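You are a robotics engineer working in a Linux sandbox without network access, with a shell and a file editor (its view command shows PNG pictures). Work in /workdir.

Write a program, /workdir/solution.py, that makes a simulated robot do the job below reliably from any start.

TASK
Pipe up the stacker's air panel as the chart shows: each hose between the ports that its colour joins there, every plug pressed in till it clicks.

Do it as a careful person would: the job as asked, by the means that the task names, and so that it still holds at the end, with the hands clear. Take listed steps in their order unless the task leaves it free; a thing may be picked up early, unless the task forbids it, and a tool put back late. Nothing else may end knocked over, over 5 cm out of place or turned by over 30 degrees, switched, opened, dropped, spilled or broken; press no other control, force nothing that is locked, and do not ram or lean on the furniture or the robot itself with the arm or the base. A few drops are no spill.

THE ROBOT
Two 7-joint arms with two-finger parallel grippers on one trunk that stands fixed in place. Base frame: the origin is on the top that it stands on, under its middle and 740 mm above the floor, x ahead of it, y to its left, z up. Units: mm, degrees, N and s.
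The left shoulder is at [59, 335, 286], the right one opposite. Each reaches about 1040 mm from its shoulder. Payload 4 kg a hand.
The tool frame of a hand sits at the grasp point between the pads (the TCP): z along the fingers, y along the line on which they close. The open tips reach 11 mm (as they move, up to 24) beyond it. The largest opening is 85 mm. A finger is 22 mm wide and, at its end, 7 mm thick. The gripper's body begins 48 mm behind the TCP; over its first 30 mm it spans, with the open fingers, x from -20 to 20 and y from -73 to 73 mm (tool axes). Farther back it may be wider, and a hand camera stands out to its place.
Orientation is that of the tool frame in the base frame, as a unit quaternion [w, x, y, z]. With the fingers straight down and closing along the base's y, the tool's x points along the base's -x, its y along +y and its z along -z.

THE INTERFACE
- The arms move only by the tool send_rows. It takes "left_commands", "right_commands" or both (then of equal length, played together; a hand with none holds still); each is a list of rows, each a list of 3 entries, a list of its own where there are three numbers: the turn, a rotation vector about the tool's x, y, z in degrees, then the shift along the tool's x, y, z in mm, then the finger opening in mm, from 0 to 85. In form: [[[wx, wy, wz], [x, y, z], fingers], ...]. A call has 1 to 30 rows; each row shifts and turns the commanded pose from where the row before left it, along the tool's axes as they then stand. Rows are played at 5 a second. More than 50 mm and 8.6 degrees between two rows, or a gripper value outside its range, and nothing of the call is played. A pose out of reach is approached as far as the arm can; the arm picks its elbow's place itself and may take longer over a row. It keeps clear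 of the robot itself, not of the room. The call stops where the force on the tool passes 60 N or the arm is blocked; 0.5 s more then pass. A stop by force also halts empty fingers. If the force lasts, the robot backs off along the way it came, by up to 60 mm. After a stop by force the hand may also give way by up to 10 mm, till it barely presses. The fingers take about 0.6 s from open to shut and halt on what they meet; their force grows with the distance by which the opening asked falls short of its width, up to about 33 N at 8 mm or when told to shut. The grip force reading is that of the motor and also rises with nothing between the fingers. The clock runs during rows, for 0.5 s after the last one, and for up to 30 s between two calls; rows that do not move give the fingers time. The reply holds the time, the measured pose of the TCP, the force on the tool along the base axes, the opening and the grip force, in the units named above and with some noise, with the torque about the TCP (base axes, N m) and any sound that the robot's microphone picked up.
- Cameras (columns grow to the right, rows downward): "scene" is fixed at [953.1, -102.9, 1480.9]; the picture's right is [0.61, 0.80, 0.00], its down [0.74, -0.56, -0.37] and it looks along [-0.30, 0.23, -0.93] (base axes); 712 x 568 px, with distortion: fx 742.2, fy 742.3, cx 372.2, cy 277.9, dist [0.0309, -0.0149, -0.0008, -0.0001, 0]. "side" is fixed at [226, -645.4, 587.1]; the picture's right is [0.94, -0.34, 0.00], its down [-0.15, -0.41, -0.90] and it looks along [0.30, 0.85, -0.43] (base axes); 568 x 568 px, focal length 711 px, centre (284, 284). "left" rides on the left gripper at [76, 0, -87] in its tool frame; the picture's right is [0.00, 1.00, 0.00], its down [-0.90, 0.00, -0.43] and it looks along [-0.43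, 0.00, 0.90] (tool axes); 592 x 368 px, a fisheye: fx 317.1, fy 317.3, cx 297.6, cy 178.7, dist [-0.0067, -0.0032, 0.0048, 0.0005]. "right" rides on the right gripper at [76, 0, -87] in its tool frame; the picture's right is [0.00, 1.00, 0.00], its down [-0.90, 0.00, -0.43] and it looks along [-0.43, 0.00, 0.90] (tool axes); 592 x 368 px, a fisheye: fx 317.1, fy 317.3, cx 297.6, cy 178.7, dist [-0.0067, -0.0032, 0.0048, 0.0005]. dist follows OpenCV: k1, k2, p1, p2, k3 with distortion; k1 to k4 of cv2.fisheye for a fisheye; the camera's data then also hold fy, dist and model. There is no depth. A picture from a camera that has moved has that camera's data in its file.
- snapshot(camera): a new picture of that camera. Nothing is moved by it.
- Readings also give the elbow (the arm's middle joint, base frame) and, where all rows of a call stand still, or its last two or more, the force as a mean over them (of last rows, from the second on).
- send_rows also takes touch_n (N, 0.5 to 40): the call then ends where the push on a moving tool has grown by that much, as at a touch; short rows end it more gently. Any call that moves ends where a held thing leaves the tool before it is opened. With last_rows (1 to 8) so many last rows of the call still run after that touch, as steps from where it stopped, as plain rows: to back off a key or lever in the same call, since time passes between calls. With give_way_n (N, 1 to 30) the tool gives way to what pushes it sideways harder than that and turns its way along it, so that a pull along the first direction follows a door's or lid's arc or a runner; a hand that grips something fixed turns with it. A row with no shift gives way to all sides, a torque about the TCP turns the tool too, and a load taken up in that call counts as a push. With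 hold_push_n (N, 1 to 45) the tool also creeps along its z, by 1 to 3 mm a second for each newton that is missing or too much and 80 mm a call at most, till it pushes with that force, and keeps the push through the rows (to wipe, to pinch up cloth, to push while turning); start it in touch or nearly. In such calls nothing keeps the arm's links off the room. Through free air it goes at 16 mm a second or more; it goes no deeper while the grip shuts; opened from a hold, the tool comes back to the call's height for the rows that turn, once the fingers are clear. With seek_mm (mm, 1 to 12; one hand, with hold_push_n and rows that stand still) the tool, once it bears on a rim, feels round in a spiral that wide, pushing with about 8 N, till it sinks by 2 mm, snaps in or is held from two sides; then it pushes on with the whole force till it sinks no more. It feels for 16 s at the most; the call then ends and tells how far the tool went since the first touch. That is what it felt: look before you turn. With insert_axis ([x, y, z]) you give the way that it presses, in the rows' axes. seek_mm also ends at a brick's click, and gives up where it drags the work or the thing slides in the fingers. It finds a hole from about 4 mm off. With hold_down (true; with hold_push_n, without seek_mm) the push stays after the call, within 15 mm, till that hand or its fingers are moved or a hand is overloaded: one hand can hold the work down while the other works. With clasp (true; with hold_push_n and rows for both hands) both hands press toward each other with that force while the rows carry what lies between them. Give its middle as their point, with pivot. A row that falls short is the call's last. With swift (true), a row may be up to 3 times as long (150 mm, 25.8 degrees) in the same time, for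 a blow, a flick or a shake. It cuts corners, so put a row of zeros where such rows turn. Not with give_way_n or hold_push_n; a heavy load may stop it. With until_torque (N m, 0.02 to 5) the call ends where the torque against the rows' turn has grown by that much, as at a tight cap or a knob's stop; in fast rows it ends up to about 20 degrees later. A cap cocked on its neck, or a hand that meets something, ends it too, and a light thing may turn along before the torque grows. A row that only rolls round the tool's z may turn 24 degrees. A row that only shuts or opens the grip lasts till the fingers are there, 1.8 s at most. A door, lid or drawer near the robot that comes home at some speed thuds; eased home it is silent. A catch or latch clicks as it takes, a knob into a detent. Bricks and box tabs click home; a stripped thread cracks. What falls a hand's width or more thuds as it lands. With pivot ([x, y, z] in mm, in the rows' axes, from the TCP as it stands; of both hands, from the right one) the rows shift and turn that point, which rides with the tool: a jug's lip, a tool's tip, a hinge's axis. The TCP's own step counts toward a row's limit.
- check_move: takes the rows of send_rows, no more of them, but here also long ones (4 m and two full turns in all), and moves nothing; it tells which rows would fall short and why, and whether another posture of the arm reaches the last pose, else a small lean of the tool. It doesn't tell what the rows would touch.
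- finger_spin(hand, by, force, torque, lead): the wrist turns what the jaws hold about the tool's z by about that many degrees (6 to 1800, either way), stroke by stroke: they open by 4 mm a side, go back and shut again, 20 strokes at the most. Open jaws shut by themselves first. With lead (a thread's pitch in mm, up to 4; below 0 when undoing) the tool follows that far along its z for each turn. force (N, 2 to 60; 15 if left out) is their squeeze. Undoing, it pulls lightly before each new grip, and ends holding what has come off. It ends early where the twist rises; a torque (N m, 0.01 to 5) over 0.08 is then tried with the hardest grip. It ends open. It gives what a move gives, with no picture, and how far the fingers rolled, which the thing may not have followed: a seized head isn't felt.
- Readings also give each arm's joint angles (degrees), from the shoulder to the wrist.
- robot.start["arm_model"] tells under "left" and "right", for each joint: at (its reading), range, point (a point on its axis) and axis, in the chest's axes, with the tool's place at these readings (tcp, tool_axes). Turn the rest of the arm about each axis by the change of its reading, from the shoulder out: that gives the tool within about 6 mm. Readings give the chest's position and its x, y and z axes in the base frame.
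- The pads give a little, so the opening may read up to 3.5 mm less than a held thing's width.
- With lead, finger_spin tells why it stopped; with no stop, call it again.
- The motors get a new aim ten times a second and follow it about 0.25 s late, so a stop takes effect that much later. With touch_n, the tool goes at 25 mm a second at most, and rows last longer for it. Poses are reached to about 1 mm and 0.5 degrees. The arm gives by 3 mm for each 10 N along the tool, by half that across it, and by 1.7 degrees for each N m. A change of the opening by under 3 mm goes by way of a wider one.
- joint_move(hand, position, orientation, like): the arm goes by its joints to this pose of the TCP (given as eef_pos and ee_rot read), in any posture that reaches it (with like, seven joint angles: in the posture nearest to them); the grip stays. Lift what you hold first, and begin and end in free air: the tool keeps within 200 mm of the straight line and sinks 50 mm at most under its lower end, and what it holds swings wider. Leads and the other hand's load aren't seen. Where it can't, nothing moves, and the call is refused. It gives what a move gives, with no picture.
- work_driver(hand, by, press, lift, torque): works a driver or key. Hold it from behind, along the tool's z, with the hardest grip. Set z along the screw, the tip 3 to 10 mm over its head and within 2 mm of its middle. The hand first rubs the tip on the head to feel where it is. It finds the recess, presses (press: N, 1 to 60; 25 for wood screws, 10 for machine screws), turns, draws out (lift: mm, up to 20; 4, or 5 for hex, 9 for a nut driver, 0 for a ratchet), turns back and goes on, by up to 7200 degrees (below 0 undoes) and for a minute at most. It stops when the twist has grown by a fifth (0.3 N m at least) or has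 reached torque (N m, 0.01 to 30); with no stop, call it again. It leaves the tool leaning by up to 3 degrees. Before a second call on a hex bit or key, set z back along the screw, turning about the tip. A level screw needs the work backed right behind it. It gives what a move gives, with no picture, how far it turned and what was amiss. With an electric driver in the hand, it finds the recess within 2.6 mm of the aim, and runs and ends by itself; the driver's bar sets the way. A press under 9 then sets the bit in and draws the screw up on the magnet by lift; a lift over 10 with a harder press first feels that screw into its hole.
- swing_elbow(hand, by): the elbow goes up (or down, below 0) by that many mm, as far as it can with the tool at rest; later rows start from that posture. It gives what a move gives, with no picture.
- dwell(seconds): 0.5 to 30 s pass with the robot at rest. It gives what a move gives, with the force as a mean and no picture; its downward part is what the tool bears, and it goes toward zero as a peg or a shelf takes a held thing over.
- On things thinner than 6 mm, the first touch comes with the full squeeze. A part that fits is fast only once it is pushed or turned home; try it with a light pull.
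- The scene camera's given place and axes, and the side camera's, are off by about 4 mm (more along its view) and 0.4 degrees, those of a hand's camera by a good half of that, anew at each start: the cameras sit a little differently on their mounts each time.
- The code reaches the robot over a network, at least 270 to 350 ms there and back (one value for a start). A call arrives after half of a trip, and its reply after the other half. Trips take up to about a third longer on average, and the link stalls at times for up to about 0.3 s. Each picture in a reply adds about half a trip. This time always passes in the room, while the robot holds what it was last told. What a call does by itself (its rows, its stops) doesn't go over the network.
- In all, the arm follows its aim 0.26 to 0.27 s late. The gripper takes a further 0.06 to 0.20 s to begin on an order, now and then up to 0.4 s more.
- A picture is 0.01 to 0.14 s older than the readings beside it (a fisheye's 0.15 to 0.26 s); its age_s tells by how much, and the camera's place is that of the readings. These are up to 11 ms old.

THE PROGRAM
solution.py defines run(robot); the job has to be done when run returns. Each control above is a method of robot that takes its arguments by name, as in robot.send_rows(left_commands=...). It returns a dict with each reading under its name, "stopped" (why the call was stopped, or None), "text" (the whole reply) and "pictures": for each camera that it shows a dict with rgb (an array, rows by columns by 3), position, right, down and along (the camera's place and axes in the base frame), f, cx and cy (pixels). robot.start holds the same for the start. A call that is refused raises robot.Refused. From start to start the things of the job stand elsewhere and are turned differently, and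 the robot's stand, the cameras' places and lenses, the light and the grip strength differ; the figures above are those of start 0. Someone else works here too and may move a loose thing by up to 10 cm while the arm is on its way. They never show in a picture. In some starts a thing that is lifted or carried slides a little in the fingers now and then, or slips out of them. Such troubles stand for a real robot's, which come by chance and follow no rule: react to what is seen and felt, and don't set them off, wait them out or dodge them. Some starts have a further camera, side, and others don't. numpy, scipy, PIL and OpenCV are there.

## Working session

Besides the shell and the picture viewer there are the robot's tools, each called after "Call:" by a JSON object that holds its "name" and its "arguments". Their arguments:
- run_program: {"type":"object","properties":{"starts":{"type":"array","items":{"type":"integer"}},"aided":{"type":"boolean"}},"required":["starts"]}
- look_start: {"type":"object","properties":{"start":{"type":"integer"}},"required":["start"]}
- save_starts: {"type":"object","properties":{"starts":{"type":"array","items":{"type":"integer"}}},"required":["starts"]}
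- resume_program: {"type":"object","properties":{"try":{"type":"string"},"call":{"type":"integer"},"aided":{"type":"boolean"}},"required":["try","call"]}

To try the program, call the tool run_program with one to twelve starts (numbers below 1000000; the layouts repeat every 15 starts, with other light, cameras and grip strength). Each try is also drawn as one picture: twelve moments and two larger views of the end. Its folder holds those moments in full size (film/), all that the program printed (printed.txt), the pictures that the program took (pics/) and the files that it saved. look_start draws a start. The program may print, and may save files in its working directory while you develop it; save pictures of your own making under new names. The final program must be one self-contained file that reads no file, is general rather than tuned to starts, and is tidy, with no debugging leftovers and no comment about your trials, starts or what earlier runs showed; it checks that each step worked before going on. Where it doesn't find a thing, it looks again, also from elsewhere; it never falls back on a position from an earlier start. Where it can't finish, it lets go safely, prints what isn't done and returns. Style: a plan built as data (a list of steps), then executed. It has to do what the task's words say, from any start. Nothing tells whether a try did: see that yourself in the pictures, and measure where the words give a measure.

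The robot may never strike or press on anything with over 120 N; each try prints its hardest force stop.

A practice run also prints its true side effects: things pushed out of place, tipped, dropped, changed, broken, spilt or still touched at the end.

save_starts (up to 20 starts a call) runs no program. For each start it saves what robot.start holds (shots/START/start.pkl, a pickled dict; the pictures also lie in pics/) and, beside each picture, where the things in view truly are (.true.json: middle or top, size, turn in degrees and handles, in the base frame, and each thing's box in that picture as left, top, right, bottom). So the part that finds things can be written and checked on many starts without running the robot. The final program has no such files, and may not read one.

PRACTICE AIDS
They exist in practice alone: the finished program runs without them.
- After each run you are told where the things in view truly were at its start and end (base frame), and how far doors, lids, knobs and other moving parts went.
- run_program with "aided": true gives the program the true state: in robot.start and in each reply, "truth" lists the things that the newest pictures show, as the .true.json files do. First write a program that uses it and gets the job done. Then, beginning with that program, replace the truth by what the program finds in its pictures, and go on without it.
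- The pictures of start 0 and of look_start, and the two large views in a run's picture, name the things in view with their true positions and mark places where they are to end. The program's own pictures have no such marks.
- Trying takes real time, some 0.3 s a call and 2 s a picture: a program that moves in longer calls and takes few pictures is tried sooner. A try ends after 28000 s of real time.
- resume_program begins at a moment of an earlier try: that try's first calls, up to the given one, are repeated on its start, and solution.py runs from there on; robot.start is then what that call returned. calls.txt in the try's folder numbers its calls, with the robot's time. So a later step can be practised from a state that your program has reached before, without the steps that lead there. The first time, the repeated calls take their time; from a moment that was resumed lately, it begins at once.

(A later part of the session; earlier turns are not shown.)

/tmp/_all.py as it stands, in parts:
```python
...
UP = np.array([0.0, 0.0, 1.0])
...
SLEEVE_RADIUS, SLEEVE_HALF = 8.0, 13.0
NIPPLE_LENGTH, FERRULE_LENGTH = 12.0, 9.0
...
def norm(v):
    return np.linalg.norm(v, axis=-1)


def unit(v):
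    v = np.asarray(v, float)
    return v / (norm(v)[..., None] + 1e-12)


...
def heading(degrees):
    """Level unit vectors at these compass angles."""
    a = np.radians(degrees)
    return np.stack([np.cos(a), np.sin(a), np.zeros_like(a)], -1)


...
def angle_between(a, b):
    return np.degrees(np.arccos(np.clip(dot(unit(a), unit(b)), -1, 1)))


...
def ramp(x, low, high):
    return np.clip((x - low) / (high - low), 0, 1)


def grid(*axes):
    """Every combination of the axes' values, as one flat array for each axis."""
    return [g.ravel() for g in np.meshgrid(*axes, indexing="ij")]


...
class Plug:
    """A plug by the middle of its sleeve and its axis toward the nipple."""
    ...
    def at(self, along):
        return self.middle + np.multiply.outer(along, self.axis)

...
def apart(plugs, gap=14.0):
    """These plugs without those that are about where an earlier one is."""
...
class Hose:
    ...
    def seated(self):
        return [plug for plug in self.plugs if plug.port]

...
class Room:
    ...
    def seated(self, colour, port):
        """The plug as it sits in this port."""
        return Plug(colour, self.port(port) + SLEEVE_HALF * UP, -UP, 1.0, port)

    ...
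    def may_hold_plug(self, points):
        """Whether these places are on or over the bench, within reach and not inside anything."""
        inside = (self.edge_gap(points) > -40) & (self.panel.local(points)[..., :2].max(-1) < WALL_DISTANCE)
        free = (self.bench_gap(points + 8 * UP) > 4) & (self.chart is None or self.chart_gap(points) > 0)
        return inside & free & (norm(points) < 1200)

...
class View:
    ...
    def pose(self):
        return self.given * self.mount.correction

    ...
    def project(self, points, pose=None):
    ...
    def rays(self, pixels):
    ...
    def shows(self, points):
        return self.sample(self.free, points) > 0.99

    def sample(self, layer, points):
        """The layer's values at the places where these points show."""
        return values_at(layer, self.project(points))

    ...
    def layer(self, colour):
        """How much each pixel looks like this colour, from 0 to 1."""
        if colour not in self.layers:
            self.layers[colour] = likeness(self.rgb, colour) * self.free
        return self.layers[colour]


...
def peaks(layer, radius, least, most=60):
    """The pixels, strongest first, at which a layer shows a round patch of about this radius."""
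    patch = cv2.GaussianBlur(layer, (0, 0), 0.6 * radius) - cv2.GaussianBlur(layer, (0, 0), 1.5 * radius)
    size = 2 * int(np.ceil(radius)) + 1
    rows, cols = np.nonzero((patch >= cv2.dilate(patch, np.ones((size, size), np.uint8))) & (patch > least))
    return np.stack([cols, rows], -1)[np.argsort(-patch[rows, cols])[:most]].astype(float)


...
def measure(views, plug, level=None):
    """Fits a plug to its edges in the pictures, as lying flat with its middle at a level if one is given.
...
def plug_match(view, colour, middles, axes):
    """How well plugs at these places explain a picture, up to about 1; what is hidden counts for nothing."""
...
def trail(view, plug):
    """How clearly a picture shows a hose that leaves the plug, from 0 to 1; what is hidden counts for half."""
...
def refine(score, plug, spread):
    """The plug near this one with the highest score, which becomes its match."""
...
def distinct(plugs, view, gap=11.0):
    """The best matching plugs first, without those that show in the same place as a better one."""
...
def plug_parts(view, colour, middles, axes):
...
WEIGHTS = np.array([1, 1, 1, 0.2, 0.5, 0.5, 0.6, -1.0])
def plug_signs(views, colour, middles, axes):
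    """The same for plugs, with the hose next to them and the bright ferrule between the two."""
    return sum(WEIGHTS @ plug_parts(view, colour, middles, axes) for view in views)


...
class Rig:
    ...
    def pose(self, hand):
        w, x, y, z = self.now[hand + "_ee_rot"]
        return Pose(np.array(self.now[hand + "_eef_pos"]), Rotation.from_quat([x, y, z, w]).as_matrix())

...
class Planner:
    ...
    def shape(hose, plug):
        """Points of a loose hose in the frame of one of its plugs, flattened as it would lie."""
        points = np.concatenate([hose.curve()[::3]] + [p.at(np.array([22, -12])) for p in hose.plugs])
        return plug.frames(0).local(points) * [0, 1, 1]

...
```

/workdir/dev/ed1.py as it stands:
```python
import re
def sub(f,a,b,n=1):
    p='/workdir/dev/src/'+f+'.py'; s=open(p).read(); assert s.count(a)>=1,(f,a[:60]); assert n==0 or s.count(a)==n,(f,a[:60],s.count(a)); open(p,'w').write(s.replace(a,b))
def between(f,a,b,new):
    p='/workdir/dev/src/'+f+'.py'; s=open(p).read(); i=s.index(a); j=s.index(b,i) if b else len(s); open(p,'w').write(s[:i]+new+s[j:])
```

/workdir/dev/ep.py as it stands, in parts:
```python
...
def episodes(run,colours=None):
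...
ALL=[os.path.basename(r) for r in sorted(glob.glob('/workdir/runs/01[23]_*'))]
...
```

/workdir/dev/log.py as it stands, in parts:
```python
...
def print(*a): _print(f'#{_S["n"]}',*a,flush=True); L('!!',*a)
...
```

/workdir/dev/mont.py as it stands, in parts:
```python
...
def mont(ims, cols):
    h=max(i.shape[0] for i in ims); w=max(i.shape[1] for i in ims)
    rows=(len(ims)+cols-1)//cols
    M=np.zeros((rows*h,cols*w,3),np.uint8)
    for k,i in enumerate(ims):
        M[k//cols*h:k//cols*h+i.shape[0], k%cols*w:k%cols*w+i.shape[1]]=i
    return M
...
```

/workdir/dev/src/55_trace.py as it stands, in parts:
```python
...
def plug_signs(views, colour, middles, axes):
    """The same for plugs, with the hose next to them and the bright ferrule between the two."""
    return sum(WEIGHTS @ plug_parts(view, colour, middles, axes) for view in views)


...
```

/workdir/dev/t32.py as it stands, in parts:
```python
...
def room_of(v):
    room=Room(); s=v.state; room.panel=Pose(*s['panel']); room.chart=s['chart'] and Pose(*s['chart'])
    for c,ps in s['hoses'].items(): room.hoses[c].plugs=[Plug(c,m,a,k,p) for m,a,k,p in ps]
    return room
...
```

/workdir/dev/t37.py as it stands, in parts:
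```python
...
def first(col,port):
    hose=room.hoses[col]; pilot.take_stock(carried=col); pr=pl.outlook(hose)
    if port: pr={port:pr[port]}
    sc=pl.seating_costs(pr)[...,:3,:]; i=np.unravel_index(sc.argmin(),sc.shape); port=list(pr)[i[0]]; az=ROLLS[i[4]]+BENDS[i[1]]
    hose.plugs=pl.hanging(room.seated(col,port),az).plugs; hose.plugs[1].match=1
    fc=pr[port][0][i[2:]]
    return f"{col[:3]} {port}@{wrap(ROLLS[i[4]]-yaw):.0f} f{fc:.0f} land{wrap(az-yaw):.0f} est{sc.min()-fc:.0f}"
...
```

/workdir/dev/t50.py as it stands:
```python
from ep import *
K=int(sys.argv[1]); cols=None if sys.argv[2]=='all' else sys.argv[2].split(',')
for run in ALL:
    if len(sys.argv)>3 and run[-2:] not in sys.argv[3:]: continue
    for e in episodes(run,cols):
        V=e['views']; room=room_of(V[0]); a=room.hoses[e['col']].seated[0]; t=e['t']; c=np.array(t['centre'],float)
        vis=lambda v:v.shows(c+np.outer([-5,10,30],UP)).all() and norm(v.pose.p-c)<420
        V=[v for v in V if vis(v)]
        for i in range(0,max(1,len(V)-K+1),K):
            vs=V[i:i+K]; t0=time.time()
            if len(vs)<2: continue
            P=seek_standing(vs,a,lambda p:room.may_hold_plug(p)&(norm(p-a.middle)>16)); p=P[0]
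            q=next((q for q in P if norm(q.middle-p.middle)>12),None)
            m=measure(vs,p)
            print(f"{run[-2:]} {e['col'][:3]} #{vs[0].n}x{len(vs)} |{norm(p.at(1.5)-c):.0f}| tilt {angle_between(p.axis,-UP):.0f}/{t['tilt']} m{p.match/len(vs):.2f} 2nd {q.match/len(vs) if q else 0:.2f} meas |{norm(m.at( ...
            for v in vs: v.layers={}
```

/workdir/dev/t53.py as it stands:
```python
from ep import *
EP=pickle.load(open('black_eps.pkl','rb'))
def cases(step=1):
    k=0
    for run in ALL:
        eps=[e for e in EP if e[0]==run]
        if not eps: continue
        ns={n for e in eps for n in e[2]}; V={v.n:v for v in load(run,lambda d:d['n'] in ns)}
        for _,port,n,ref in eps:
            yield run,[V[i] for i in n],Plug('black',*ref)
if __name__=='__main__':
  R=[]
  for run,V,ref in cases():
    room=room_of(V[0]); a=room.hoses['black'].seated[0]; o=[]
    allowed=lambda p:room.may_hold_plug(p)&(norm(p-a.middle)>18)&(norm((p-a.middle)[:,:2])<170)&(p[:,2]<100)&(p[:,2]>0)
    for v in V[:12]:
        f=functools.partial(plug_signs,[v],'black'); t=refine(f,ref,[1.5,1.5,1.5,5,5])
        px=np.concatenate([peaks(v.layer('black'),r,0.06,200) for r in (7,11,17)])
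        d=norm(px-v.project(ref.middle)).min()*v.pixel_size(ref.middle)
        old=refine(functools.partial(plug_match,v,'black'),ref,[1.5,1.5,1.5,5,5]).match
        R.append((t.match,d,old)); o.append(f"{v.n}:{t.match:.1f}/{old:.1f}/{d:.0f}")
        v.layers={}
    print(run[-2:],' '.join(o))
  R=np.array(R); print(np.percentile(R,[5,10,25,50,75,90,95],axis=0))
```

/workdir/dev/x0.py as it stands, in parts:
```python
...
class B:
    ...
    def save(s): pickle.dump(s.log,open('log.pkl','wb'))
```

```bash
cd /workdir/dev; export OMP_NUM_THREADS=1 OPENBLAS_NUM_THREADS=1; cat > t54.py <<'E'
from t53 import *
def spot2(view, colour, allowed, most=8):
    middles=[]
    for radius in (7, 11, 17):
        m=view.pose.p+(view.rays(peaks(view.layer(colour), radius, 0.04, 300))[:,None]*np.geomspace(0.62,1.62,7)[:,None]*8.5*view.f[0]/radius)
        m=m.reshape(-1,3); middles.append(m[allowed(m)][:200])
    middles=np.concatenate(middles)
    if not len(middles): return []
    slopes = [(0, 1), (18, 6), (42, 10), (66, 14), (90, 20), (118, 12), (150, 6)]
    axes = np.concatenate([heading(np.arange(n) * 360 / n) * np.sin(np.radians(s)) - UP * np.cos(np.radians(s)) for s, n in slopes])
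    i, j = grid(np.arange(len(middles)), np.arange(len(axes)))
    f=lambda m,a: 0.5*plug_match(view,colour,m,a)+plug_signs([view],colour,m,a)/3.5
    match=f(middles[i],axes[j])
    plugs = distinct([Plug(colour, middles[i[k]], axes[j[k]], match[k]) for k in np.argsort(-match)[:600]], view)[:most]
    return sorted([refine(f,p,[4,4,4,12,12]) for p in plugs],key=lambda p:-p.match)
R=[]
for run,V,ref in cases():
    room=room_of(V[0]); a=room.hoses['black'].seated[0]; o=[]
    allowed=lambda p:room.may_hold_plug(p)&(norm(p-a.middle)>18)&(norm((p-a.middle)[:,:2])<170)&(p[:,2]<100)&(p[:,2]>0)
    if len(V)<4 and run[-2:] not in('31','33','41'): continue
    for v in V[:10]:
        P=spot2(v,'black',allowed)
        P=[p for p in P if norm(np.cross(p.middle-a.middle,unit(p.middle-v.pose.p)))>9]
        ok=[norm(np.cross(p.middle-ref.middle,unit(p.middle-v.pose.p)))<5 for p in P]
        t=next((p for p,k in zip(P,ok) if k),None); f=next((p for p,k in zip(P,ok) if not k),None)
        g=lambda p:(0,0,0,0) if p is None else (p.match,plug_match(v,'black',p.middle[None],p.axis[None])[0],plug_signs([v],'black',p.middle[None],p.axis[None])[0]/1.75,trail(v,p))
        R.append(g(t)+g(f)+(norm(t.middle-ref.middle) if t else -1,)); o.append(f"{v.n}:{g(t)[0]:.2f}/{g(f)[0]:.2f}")
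        v.layers={}
    print(run[-2:],' '.join(o),flush=True)
R=np.array(R); np.save('/tmp/R.npy',R); m=R[:,0]>0; print(m.mean()); print(np.percentile(R[m][:,[0,1,2,3,8]],[5,10,25,50,75,90,95],axis=0)); print(np.percentile(R[:,4:8],[25,50,75,90,95,100],axis=0))
E
time python3 t54.py
```

```text
19 53:0.00/0.30 55:0.00/0.42 57:0.00/0.27 59:0.00/0.53 61:0.00/0.24
25 69:0.94/0.44 72:0.89/0.61 74:0.00/0.64 76:0.92/0.54
28 247:0.48/0.46 250:0.63/0.41 252:0.98/0.65 256:0.65/0.56
30 195:0.38/0.49 197:0.30/0.30 199:0.00/0.51 204:0.53/0.50 206:0.24/0.39 223:0.73/0.47 225:0.43/0.46
30 397:0.00/0.70 399:0.36/0.43 403:0.89/0.52 406:0.00/0.61 409:0.37/0.57 411:0.00/0.49 414:0.00/0.67 417:0.00/0.68 428:0.31/0.57 432:0.70/0.46
31 68:0.95/0.23 73:0.89/0.49
31 223:0.87/0.62 232:0.90/0.50
31 236:0.96/0.44 244:0.00/0.48
31 433:0.98/0.37 436:0.00/0.49
31 444:0.00/0.38 450:0.41/0.67 458:0.93/0.36 462:0.64/0.52 465:0.91/0.49
33 221:0.84/0.41 224:0.00/0.53 226:0.41/0.57
33 242:0.56/0.44 244:0.00/0.54 246:0.95/0.60 248:0.00/0.65 250:0.73/0.33 261:0.96/0.61 263:0.00/0.30 265:0.00/0.53 267:0.00/0.46 269:0.70/0.46
33 284:0.00/0.48 296:0.00/0.30 298:0.00/0.52
33 386:0.00/0.58 397:0.00/0.49 409:0.00/0.44 411:0.00/0.53 422:0.00/0.25
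34 61:0.48/0.37 64:0.00/0.48 71:0.32/0.38 73:0.00/0.70
34 178:0.29/0.37 180:0.00/0.38 184:0.57/0.36 190:0.56/0.63 195:0.83/0.49 197:0.00/0.28 202:0.00/0.67 207:0.00/0.39 209:0.00/0.29 213:0.59/0.35
34 400:0.00/0.29 404:0.00/0.30 406:0.45/0.25 408:0.77/0.54 411:0.00/0.37 414:0.70/0.41
34 420:0.58/0.45 423:0.00/0.51 427:0.52/0.45 431:0.00/0.40 434:0.54/0.32 439:0.35/0.60 441:0.00/0.52 445:0.00/0.45 447:0.56/0.41 450:0.67/0.62
40 66:0.00/0.62 71:0.35/0.41 73:0.00/0.59 79:0.52/0.34 83:0.00/0.66 85:0.00/0.59 88:0.93/0.58
40 170:0.00/0.62 172:0.53/0.54 175:0.69/0.29 177:0.00/0.67 182:0.73/0.59
41 69:0.76/0.48 72:0.00/0.47 77:0.00/0.61 81:0.68/0.32 83:0.00/0.30 86:0.00/0.63 93:0.00/0.50
41 108:0.92/0.32 114:0.79/0.51 116:0.87/0.24
41 397:0.00/0.41 400:0.16/0.28
41 424:0.70/0.32 428:0.00/0.50 432:0.30/0.35 436:0.60/0.42 439:0.00/0.42 441:0.00/0.58 443:0.00/0.40 454:0.46/0.42 465:0.82/0.62 469:0.00/0.56
42 167:0.54/0.46 171:0.61/0.32 175:0.98/0.22 178:0.99/0.42 183:1.00/0.50
0.5488721804511278
[[ 0.3   0.34  0.01  0.44  3.95]
 [ 0.35  0.38  0.16  0.52  5.48]
 [ 0.48  0.49  0.4   0.72 11.04]
 [ 0.67  0.67  0.72  0.92 19.44]
 [ 0.89  0.92  0.87  1.   30.26]
 [ 0.95  1.    0.95  1.   44.23]
 [ 0.98  1.    0.97  1.   56.63]]
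[[0.38 0.49 0.19 0.45]
 [0.47 0.57 0.35 0.54]
 [0.56 0.67 0.51 0.71]
 [0.62 0.76 0.64 0.95]
 [0.66 0.85 0.7  1.  ]
 [0.7  1.   0.94 1.  ]]
real	2m41.060s
user	2m38.883s
sys	0m2.720s
```

```bash
cd /workdir/dev; export OMP_NUM_THREADS=1 OPENBLAS_NUM_THREADS=1; python3 - <<'E'
from ed1 import *
between('55_trace','def sift',None,'''def root_map(view, colour):
    """How much each pixel looks like the place where a hose enters the bright ferrule of a plug, from 0 to 1."""
    layer = view.layer(colour)
    padded, best = np.pad(layer, 50), np.zeros_like(layer)
    for scale, angle in zip(*grid([0.8, 1.15, 1.65, 2.3], np.arange(0, 360, 15))):
        places = scale * np.exp(1j * np.radians(angle)) * np.array([-3.5, -8, -12, -9 + 6j, -9 - 6j, 2.5, 14 + 4j, 14 - 4j, 19])
        values = [padded[50 + y:, 50 + x:][:len(layer), :layer.shape[1]] for x, y in np.rint([places.real, places.imag]).astype(int).T]
        hose, sleeve = np.min(values[:3], 0), np.min(values[6:], 0)
        ridge = np.minimum(2 * hose - values[3] - values[4], 3 * (hose - np.maximum(*values[3:5])) + 0.25)
        best = np.maximum(best, np.minimum(np.minimum(hose, sleeve) - values[5], ridge))
    return cv2.dilate(ramp(best, 0.05, 0.4), np.ones((3, 3), np.uint8))


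def seek_standing(views, anchor, allowed):
    """The plugs near this seated one that the pictures show together, the clearest first."""
    colour, span = anchor.colour, np.arange(-170, 171, 2.5)
    roots = np.stack(grid(span + anchor.middle[0], span + anchor.middle[1], np.arange(6, 120, 2.5)), -1)
    roots = roots[norm(roots - anchor.at(-SLEEVE_HALF - FERRULE_LENGTH)) > 12]
    signs = sum(view.sample(root_map(view, colour), roots) for view in views)
    slopes = np.arange(0, 101, 10)
    axes = np.concatenate([heading(np.arange(0, 360, 10 / (np.sin(np.radians(s)) + 1e-3))) * np.sin(np.radians(s)) - UP * np.cos(np.radians(s)) for s in slopes])
    score, plugs = functools.partial(plug_signs, views, colour), []
    for root in apart([Plug(colour, roots[i], -UP, signs[i]) for i in np.argsort(-signs)[:400]], 6)[:12]:
        middles = root.middle + (SLEEVE_HALF + FERRULE_LENGTH - 1) * axes
        best = (score(middles, axes) - 99 * ~allowed(middles)).argmax()
        plugs.append(refine(score, Plug(colour, middles[best], axes[best]), [2, 2, 2, 6, 6]))
        plugs[-1].root=root
    return sorted(plugs, key=lambda plug: -plug.match)
''')
E
cat > t55.py <<'E'
from t53 import *
R=[]; ims=[]
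for run,V,ref in cases():
    if len(V)<4: continue
    for v in V[:8]:
        t0=time.time(); m=root_map(v,'black'); px=v.project(ref.at(-21.)); x,y=np.rint(px).astype(int)
        t=m[max(0,y-3):y+4,max(0,x-3):x+4].max(); R.append((t,(m>max(.05,t*.8)).mean()*100,time.time()-t0))
        if run[-2:] in('41','30') and len(ims)<9 and v.n%2:
            im=v.raw*.7; im[...,1]+=m*255; cv2.circle(im,(x,y),12,(255,0,255),1); ims.append(im)
print(np.percentile(R,[10,25,50,75,90],axis=0)); save('m1',cv2.resize(mont(ims,3),None,fx=.8,fy=.8))
E
python3 t55.py; python3 t50.py 3 black 41 34 30 33 31
```

```text
[[0.5  0.37 0.42]
 [1.   0.56 0.46]
 [1.   0.8  0.54]
 [1.   1.28 0.69]
 [1.   2.4  0.99]]
30 bla #195x3 |5| tilt 3/5 m0.59 2nd -0.29 meas |1| 5 m0.39  3s
30 bla #204x3 |2| tilt 6/5 m1.06 2nd 0.57 meas |3| 11 m0.65  4s
30 bla #397x3 |60| tilt 73/5 m0.07 2nd -0.21 meas |64| 88 m0.17  3s
30 bla #406x3 |20| tilt 58/5 m0.32 2nd 0.23 meas |25| 62 m0.73  3s
30 bla #414x3 |2| tilt 10/5 m0.74 2nd -0.08 meas |2| 6 m0.43  3s
30 bla #432x3 |35| tilt 107/5 m0.42 2nd 0.12 meas |37| 109 m0.16  3s
30 bla #445x3 |67| tilt 4/5 m0.13 2nd -0.15 meas |66| 14 m0.70  3s
30 bla #456x3 |19| tilt 74/5 m-0.42 2nd -0.43 meas |22| 74 m0.13  4s
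30 bla #471x3 |2| tilt 5/5 m0.88 2nd -0.07 meas |1| 4 m0.41 A 3s
31 bla #68x2 |2| tilt 12/11 m1.63 2nd 0.61 meas |1| 11 m0.91 A 2s
31 bla #223x2 |74| tilt 24/14 m0.88 2nd 0.77 meas |64| 24 m0.54 A 2s
31 bla #236x2 |128| tilt 57/13 m0.42 2nd 0.00 meas |130| 39 m0.11  2s
31 bla #433x2 |5| tilt 11/13 m1.42 2nd 0.37 meas |3| 13 m0.72 A 2s
31 bla #444x3 |103| tilt 84/22 m0.22 2nd -0.25 meas |103| 91 m0.51  3s
33 bla #221x3 |3| tilt 3/2 m1.10 2nd 0.24 meas |2| 2 m0.23  4s
33 bla #242x3 |4| tilt 20/24 m1.16 2nd 0.04 meas |2| 26 m0.90  4s
33 bla #248x3 |2| tilt 21/24 m1.14 2nd 0.01 meas |1| 24 m1.10  4s
33 bla #263x3 |4| tilt 25/24 m0.73 2nd 0.01 meas |2| 28 m0.63  4s
33 bla #284x3 |125| tilt 85/29 m0.02 2nd -0.15 meas |129| 89 m0.06  4s
33 bla #386x3 |113| tilt 80/29 m0.30 2nd -0.02 meas |114| 90 m0.32  3s
34 bla #61x3 |2| tilt 34/34 m0.88 2nd 0.19 meas |1| 34 m0.53 A 3s
34 bla #178x3 |5| tilt 11/12 m1.04 2nd 0.09 meas |2| 12 m0.72  3s
34 bla #190x3 |4| tilt 13/12 m1.06 2nd 0.08 meas |2| 12 m0.67  3s
34 bla #202x3 |13| tilt 12/12 m0.68 2nd 0.05 meas |13| 15 m0.43  3s
34 bla #213x3 |4| tilt 14/12 m0.47 2nd 0.13 meas |2| 12 m0.47 A 3s
34 bla #400x3 |110| tilt 100/12 m0.00 2nd -0.09 meas |110| 92 m0.05  3s
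34 bla #408x3 |4| tilt 11/12 m1.23 2nd -0.09 meas |2| 9 m0.91 A 3s
34 bla #420x3 |199| tilt 110/14 m-0.02 2nd -0.04 meas |195| 105 m0.11  3s
34 bla #431x3 |5| tilt 12/14 m0.97 2nd -0.07 meas |5| 14 m0.52  3s
34 bla #441x3 |5| tilt 12/14 m0.86 2nd -0.00 meas |3| 9 m0.20  4s
34 bla #450x3 |45| tilt 13/14 m1.26 2nd 1.21 meas |12| 14 m0.72 A 3s
34 bla #461x3 |138| tilt 110/14 m-0.31 2nd -0.35 meas |137| 99 m0.09  5s
34 bla #477x3 |4| tilt 10/14 m1.15 2nd 0.60 meas |3| 8 m0.35  5s
34 bla #485x3 |9| tilt 16/14 m0.30 2nd 0.09 meas |7| 14 m0.81  3s
34 bla #500x3 |117| tilt 90/14 m0.46 2nd 0.43 meas |115| 89 m0.04  4s
41 bla #69x3 |4| tilt 0/2 m0.99 2nd 0.00 meas |3| 2 m0.38 A 4s
41 bla #81x3 |4| tilt 6/2 m0.33 2nd 0.18 meas |3| 2 m0.41  4s
41 bla #108x3 |3| tilt 12/11 m1.26 2nd 0.11 meas |2| 11 m0.65 A 4s
41 bla #397x2 |163| tilt 103/7 m0.22 2nd 0.22 meas |161| 86 m0.18  3s
41 bla #424x3 |4| tilt 23/24 m0.65 2nd -0.10 meas |4| 28 m0.38  4s
41 bla #436x3 |129| tilt 114/24 m-0.31 2nd -0.59 meas |125| 107 m0.06  4s
41 bla #443x3 |4| tilt 20/24 m0.99 2nd -0.01 meas |3| 27 m0.72  4s
41 bla #469x3 |4| tilt 22/24 m1.02 2nd 0.18 meas |4| 32 m0.35  3s
41 bla #478x3 |7| tilt 21/24 m0.84 2nd -0.07 meas |3| 23 m0.45  4s
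```

View /workdir/dev/m1.png

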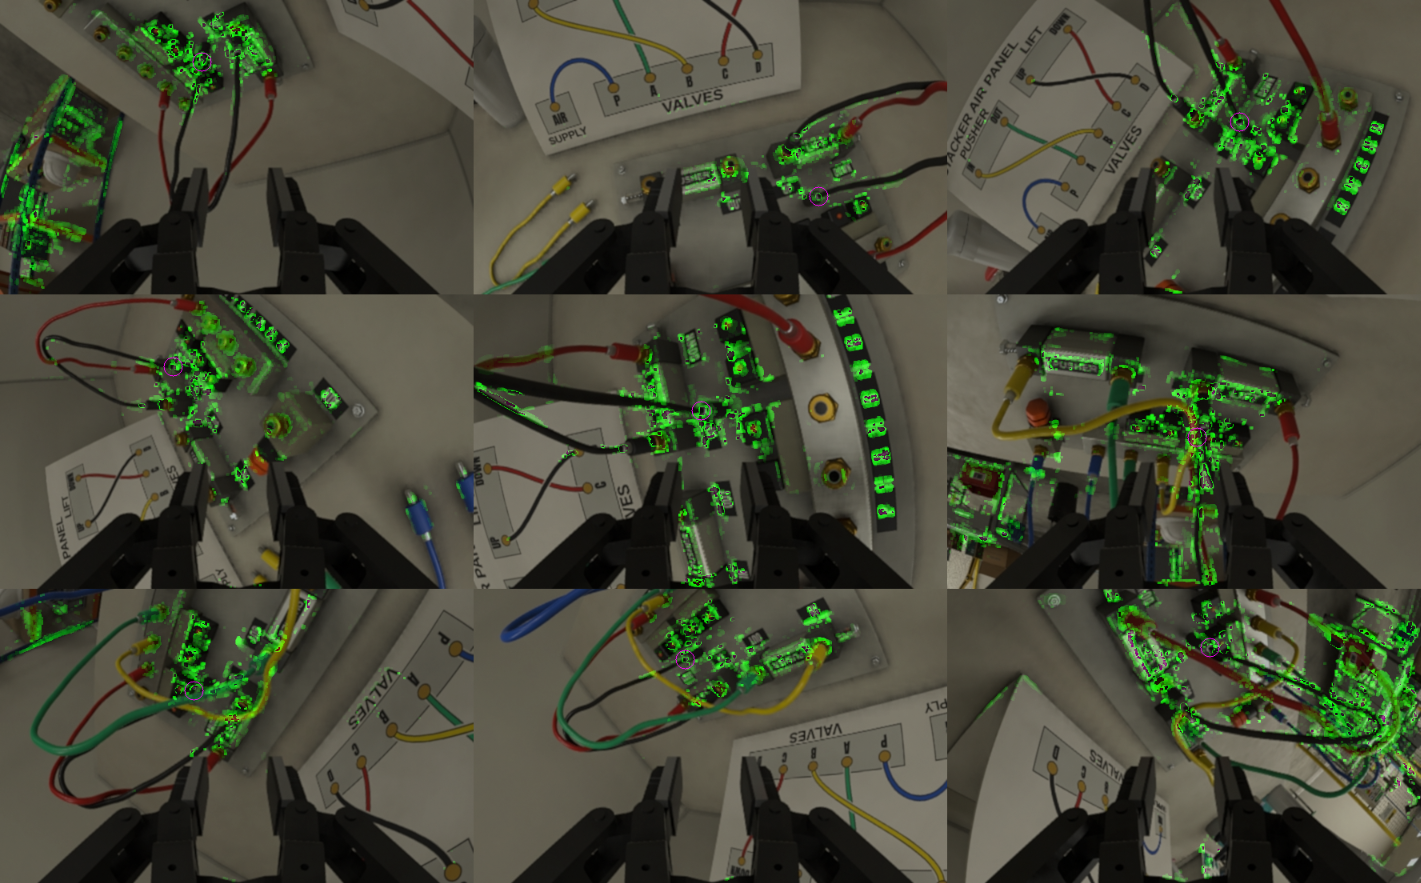

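```bash
cd /workdir/dev; export OMP_NUM_THREADS=1 OPENBLAS_NUM_THREADS=1; python3 - <<'E'
from ed1 import *
between('55_trace','    slopes = np',None,'''    roots = roots[np.argsort(-signs)[:1500]]
    axes = leaning([(0, 1), (14, 6), (28, 12), (44, 14), (62, 14), (85, 16)])
    i, j = grid(np.arange(len(roots)), np.arange(len(axes)))
    middles = roots[i] + (SLEEVE_HALF + FERRULE_LENGTH - 1) * axes[j]
    kept = allowed(middles)
    middles, axes, score = middles[kept], axes[j[kept]], functools.partial(plug_signs, views, colour)
    guesses = [Plug(colour, middles[i], axes[i]) for i in np.argsort(-score(middles, axes))[:200]]
    return sorted((refine(score, plug, [3, 3, 3, 8, 8]) for plug in apart(guesses, 9)[:8]), key=lambda plug: -plug.match)


def leaning(rings):
    """Axes in rings round the downward one, each given by its angle from that and its number of axes."""
    return np.concatenate([heading(np.arange(n) * 360 / n) * np.sin(np.radians(s)) - UP * np.cos(np.radians(s)) for s, n in rings])
''')
sub('55_trace','sum(WEIGHTS @ plug_parts(view, colour, middles, axes) for','sum((WEIGHTS @ plug_parts(view, colour, middles, axes)).clip(-0.6) for')
E
python3 t50.py 3 black 41 34 30 33 31 | awk '{print $1,$3,$4,$6,$7,$9,$11,$13,$14,$15}' | paste - - > /tmp/a.txt & python3 t50.py 4 black 41 34 30 33 31 | awk '{print $1,$3,$4,$6,$7,$9,$11,$13,$14,$15}' | paste - - ; wait; echo; cat /tmp/a.txt
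```

```text
30 #195x4 |2| 5/5 m0.62 0.19 |3| m0.39 7s 	30 #397x4 |8| 10/5 m0.25 0.15 |8| m0.70 5s 
30 #409x4 |2| 5/5 m0.69 0.27 |2| m0.45 7s 	30 #428x4 |2| 4/5 m0.59 0.45 |2| m0.58 6s 
30 #445x4 |67| 1/5 m0.61 0.55 |66| m0.84 6s 	30 #460x4 |2| 7/5 m0.59 -0.06 |2| m0.39 7s 
31 #68x2 |2| 11/11 m1.62 0.70 |1| m0.91 A 3s	31 #223x2 |20| 14/14 m1.67 1.63 |4| m0.95 A 4s
31 #236x2 |5| 12/13 m0.55 0.55 |3| m0.56 3s 	31 #433x2 |5| 11/13 m1.41 0.87 |3| m0.72 A 3s
31 #444x4 |3| 18/22 m0.71 0.35 |2| m0.90 A 6s	33 #221x3 |3| 3/2 m1.09 0.42 |2| m0.22 5s 
33 #242x4 |4| 20/24 m1.02 0.33 |2| m1.04 5s 	33 #250x4 |2| 21/24 m1.07 0.31 |1| m0.91 7s 
33 #284x3 |3| 28/29 m0.86 0.31 |2| m0.45 3s 	33 #386x4 |2| 26/29 m0.99 0.14 |2| m0.53 7s 
34 #61x4 |1| 34/34 m0.99 0.12 |1| m0.67 A 6s	34 #178x4 |4| 10/12 m1.03 0.45 |1| m0.77 8s 
34 #195x4 |6| 12/12 m0.46 0.18 |2| m0.61 6s 	34 #209x4 |5| 10/12 m0.51 0.19 |2| m0.47 A 6s
34 #400x4 |69| 26/12 m0.57 0.40 |72| m0.38 7s 	34 #420x4 |6| 15/14 m0.81 0.20 |8| m0.44 8s 
34 #434x4 |4| 15/14 m0.75 0.32 |3| m0.35 7s 	34 #447x4 |5| 13/14 m1.28 0.91 |2| m0.59 7s 
34 #461x4 |4| 9/14 m0.56 0.36 |5| m0.27 6s 	34 #479x4 |4| 14/14 m0.46 0.11 |2| m0.71 8s 
34 #491x4 |65| 20/14 m0.65 0.55 |55| m0.28 8s 	41 #69x4 |4| 1/2 m0.84 0.00 |3| m0.36 A 7s
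41 #108x3 |3| 11/11 m1.26 0.19 |2| m0.64 A 6s	41 #397x2 |77| 5/7 m0.42 0.00 |86| m0.25 4s 
41 #424x4 |4| 21/24 m0.82 0.00 |4| m0.51 7s 	41 #439x4 |113| 85/24 m0.00 0.00 |114| m0.00 6s 
41 #465x4 |4| 23/24 m1.04 0.29 |4| m0.38 6s 	41 #478x4 |5| 21/24 m0.86 0.28 |3| m0.43 5s 

30 #195x3 |4| 4/5 m0.57 0.28 |2| m0.39 5s 	30 #204x3 |2| 7/5 m1.06 0.93 |3| m0.66 6s 
30 #397x3 |11| 4/5 m0.62 0.53 |13| m0.78 5s 	30 #406x3 |69| 4/5 m0.56 0.45 |67| m0.42 5s 
30 #414x3 |3| 12/5 m0.73 0.42 |2| m0.45 5s 	30 #432x3 |50| 3/5 m0.81 0.67 |48| m0.55 4s 
30 #445x3 |67| 1/5 m0.27 0.23 |66| m0.66 5s 	30 #456x3 |44| 59/5 m0.29 0.29 |45| m0.17 5s 
30 #471x3 |2| 7/5 m0.86 0.28 |1| m0.41 A 5s	31 #68x2 |2| 12/11 m1.63 0.69 |1| m0.91 A 3s
31 #223x2 |23| 12/14 m1.67 1.61 |4| m0.95 A 4s	31 #236x2 |11| 11/13 m0.55 0.45 |11| m0.74 3s 
31 #433x2 |5| 11/13 m1.40 0.87 |3| m0.71 A 4s	31 #444x3 |2| 20/22 m0.61 0.18 |1| m0.90 5s 
33 #221x3 |3| 3/2 m1.09 0.43 |2| m0.23 5s 	33 #242x3 |3| 20/24 m1.20 0.30 |2| m0.90 5s 
33 #248x3 |2| 21/24 m1.13 0.45 |1| m1.14 5s 	33 #263x3 |4| 25/24 m0.74 0.56 |1| m0.62 5s 
33 #284x3 |2| 28/29 m0.86 0.34 |2| m0.46 4s 	33 #386x3 |3| 29/29 m1.04 0.46 |2| m0.53 4s 
34 #61x3 |1| 34/34 m0.87 0.31 |1| m0.54 A 6s	34 #178x3 |5| 11/12 m1.04 0.62 |2| m0.72 5s 
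34 #190x3 |4| 13/12 m1.05 0.36 |2| m0.66 5s 	34 #202x3 |11| 16/12 m0.69 0.38 |12| m0.43 6s 
34 #213x3 |5| 10/12 m0.65 0.28 |2| m0.46 A 6s	34 #400x3 |48| 6/12 m0.87 0.78 |62| m0.50 5s 
34 #408x3 |4| 11/12 m1.22 0.66 |2| m0.91 A 6s	34 #420x3 |4| 13/14 m0.62 0.16 |2| m0.44 6s 
34 #431x3 |5| 11/14 m0.96 0.45 |5| m0.55 5s 	34 #441x3 |4| 14/14 m0.89 0.47 |2| m0.18 5s 
34 #450x3 |4| 13/14 m1.44 1.36 |11| m0.71 A 6s	34 #461x3 |4| 13/14 m0.49 0.14 |4| m0.30 5s 
34 #477x3 |4| 9/14 m1.15 0.66 |2| m0.55 6s 	34 #485x3 |8| 16/14 m0.40 0.12 |6| m0.81 5s 
34 #500x3 |118| 90/14 m0.45 0.38 |115| m0.01 7s 	41 #69x3 |5| 1/2 m0.98 0.07 |3| m0.40 A 6s
41 #81x3 |57| 25/2 m0.56 0.41 |58| m0.66 5s 	41 #108x3 |3| 12/11 m1.26 0.19 |2| m0.65 A 5s
41 #397x2 |76| 4/7 m0.43 0.00 |96| m0.38 A 3s	41 #424x3 |4| 22/24 m0.72 0.40 |4| m0.37 6s 
41 #436x3 |3| 22/24 m0.40 0.14 |4| m0.49 5s 	41 #443x3 |5| 12/24 m0.81 0.32 |4| m0.78 4s 
41 #469x3 |4| 23/24 m1.04 0.50 |4| m0.35 4s 	41 #478x3 |7| 21/24 m0.85 0.43 |3| m0.44 5s 
```

```bash
cd /workdir/dev; export OMP_NUM_THREADS=1 OPENBLAS_NUM_THREADS=1; cat > t56.py <<'E'
# bias of the pattern fit on regular episodes, all colours
from ep import *
R={}
for run in ALL[1::2]:
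    for e in episodes(run):
        V=e['views'][:3]; c=np.array(e['t']['centre'],float)
        V=[v for v in V if v.shows(c+np.outer([-5,10,30],UP)).all()]
        if len(V)<3 or e['t']['tilt']>10: continue
        p=refine(functools.partial(plug_signs,V,e['col']),Plug(e['col'],c+1.5*UP,-UP),[2,2,2,5,5])
        m=measure(V,p)
        R.setdefault(e['col'],[]).append([*(p.at(1.5)-c),norm(p.at(1.5)-c),p.match/3,abs(angle_between(p.axis,-UP)-e['t']['tilt']),(m.at(1.5)-c)[2],norm(m.at(1.5)-c),abs(angle_between(m.axis,-UP)-e['t']['tilt'])])
for c,r in R.items(): print(c,len(r)); print(np.percentile(r,[10,50,90],axis=0))
E
python3 t56.py
```

```text
green 10
[[-0.61 -1.54  2.11  2.32  1.31  0.07  0.67  0.93  0.34]
 [ 0.66 -0.81  2.54  2.94  1.8   0.57  0.77  1.64  0.47]
 [ 1.47 -0.02  3.16  3.6   1.8   1.71  1.39  2.35  1.12]]
black 10
[[-0.51 -1.65  2.29  2.72  0.91  0.3   0.23  1.84  0.15]
 [ 0.64 -0.73  2.4   2.81  1.47  0.94  0.84  2.16  0.49]
 [ 1.49  0.14  3.43  3.64  1.56  1.74  1.25  3.04  0.95]]
blue 9
[[-0.7  -2.38  2.49  2.64  1.57  0.03  0.49  1.11  0.29]
 [ 0.2  -0.95  3.16  3.52  1.74  0.68  1.16  1.43  0.54]
 [ 0.56 -0.27  3.67  4.29  1.79  1.14  1.26  1.94  0.81]]
yellow 13
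[[-1.55 -1.55  2.09  2.56  1.54  0.18  0.24  1.02  0.05]
 [ 0.41 -0.11  2.71  2.93  1.73  0.98  1.03  2.05  0.46]
 [ 1.02  1.13  3.43  3.69  1.77  1.79  2.17  2.47  0.85]]
red 9
[[ 0.02 -1.65  1.63  1.96  1.35  0.13  0.1   0.98  0.06]
 [ 0.5  -0.71  3.01  3.09  1.71  0.51  1.13  1.25  0.29]
 [ 1.71  0.71  3.61  3.82  1.78  1.53  1.84  2.58  0.97]]
```

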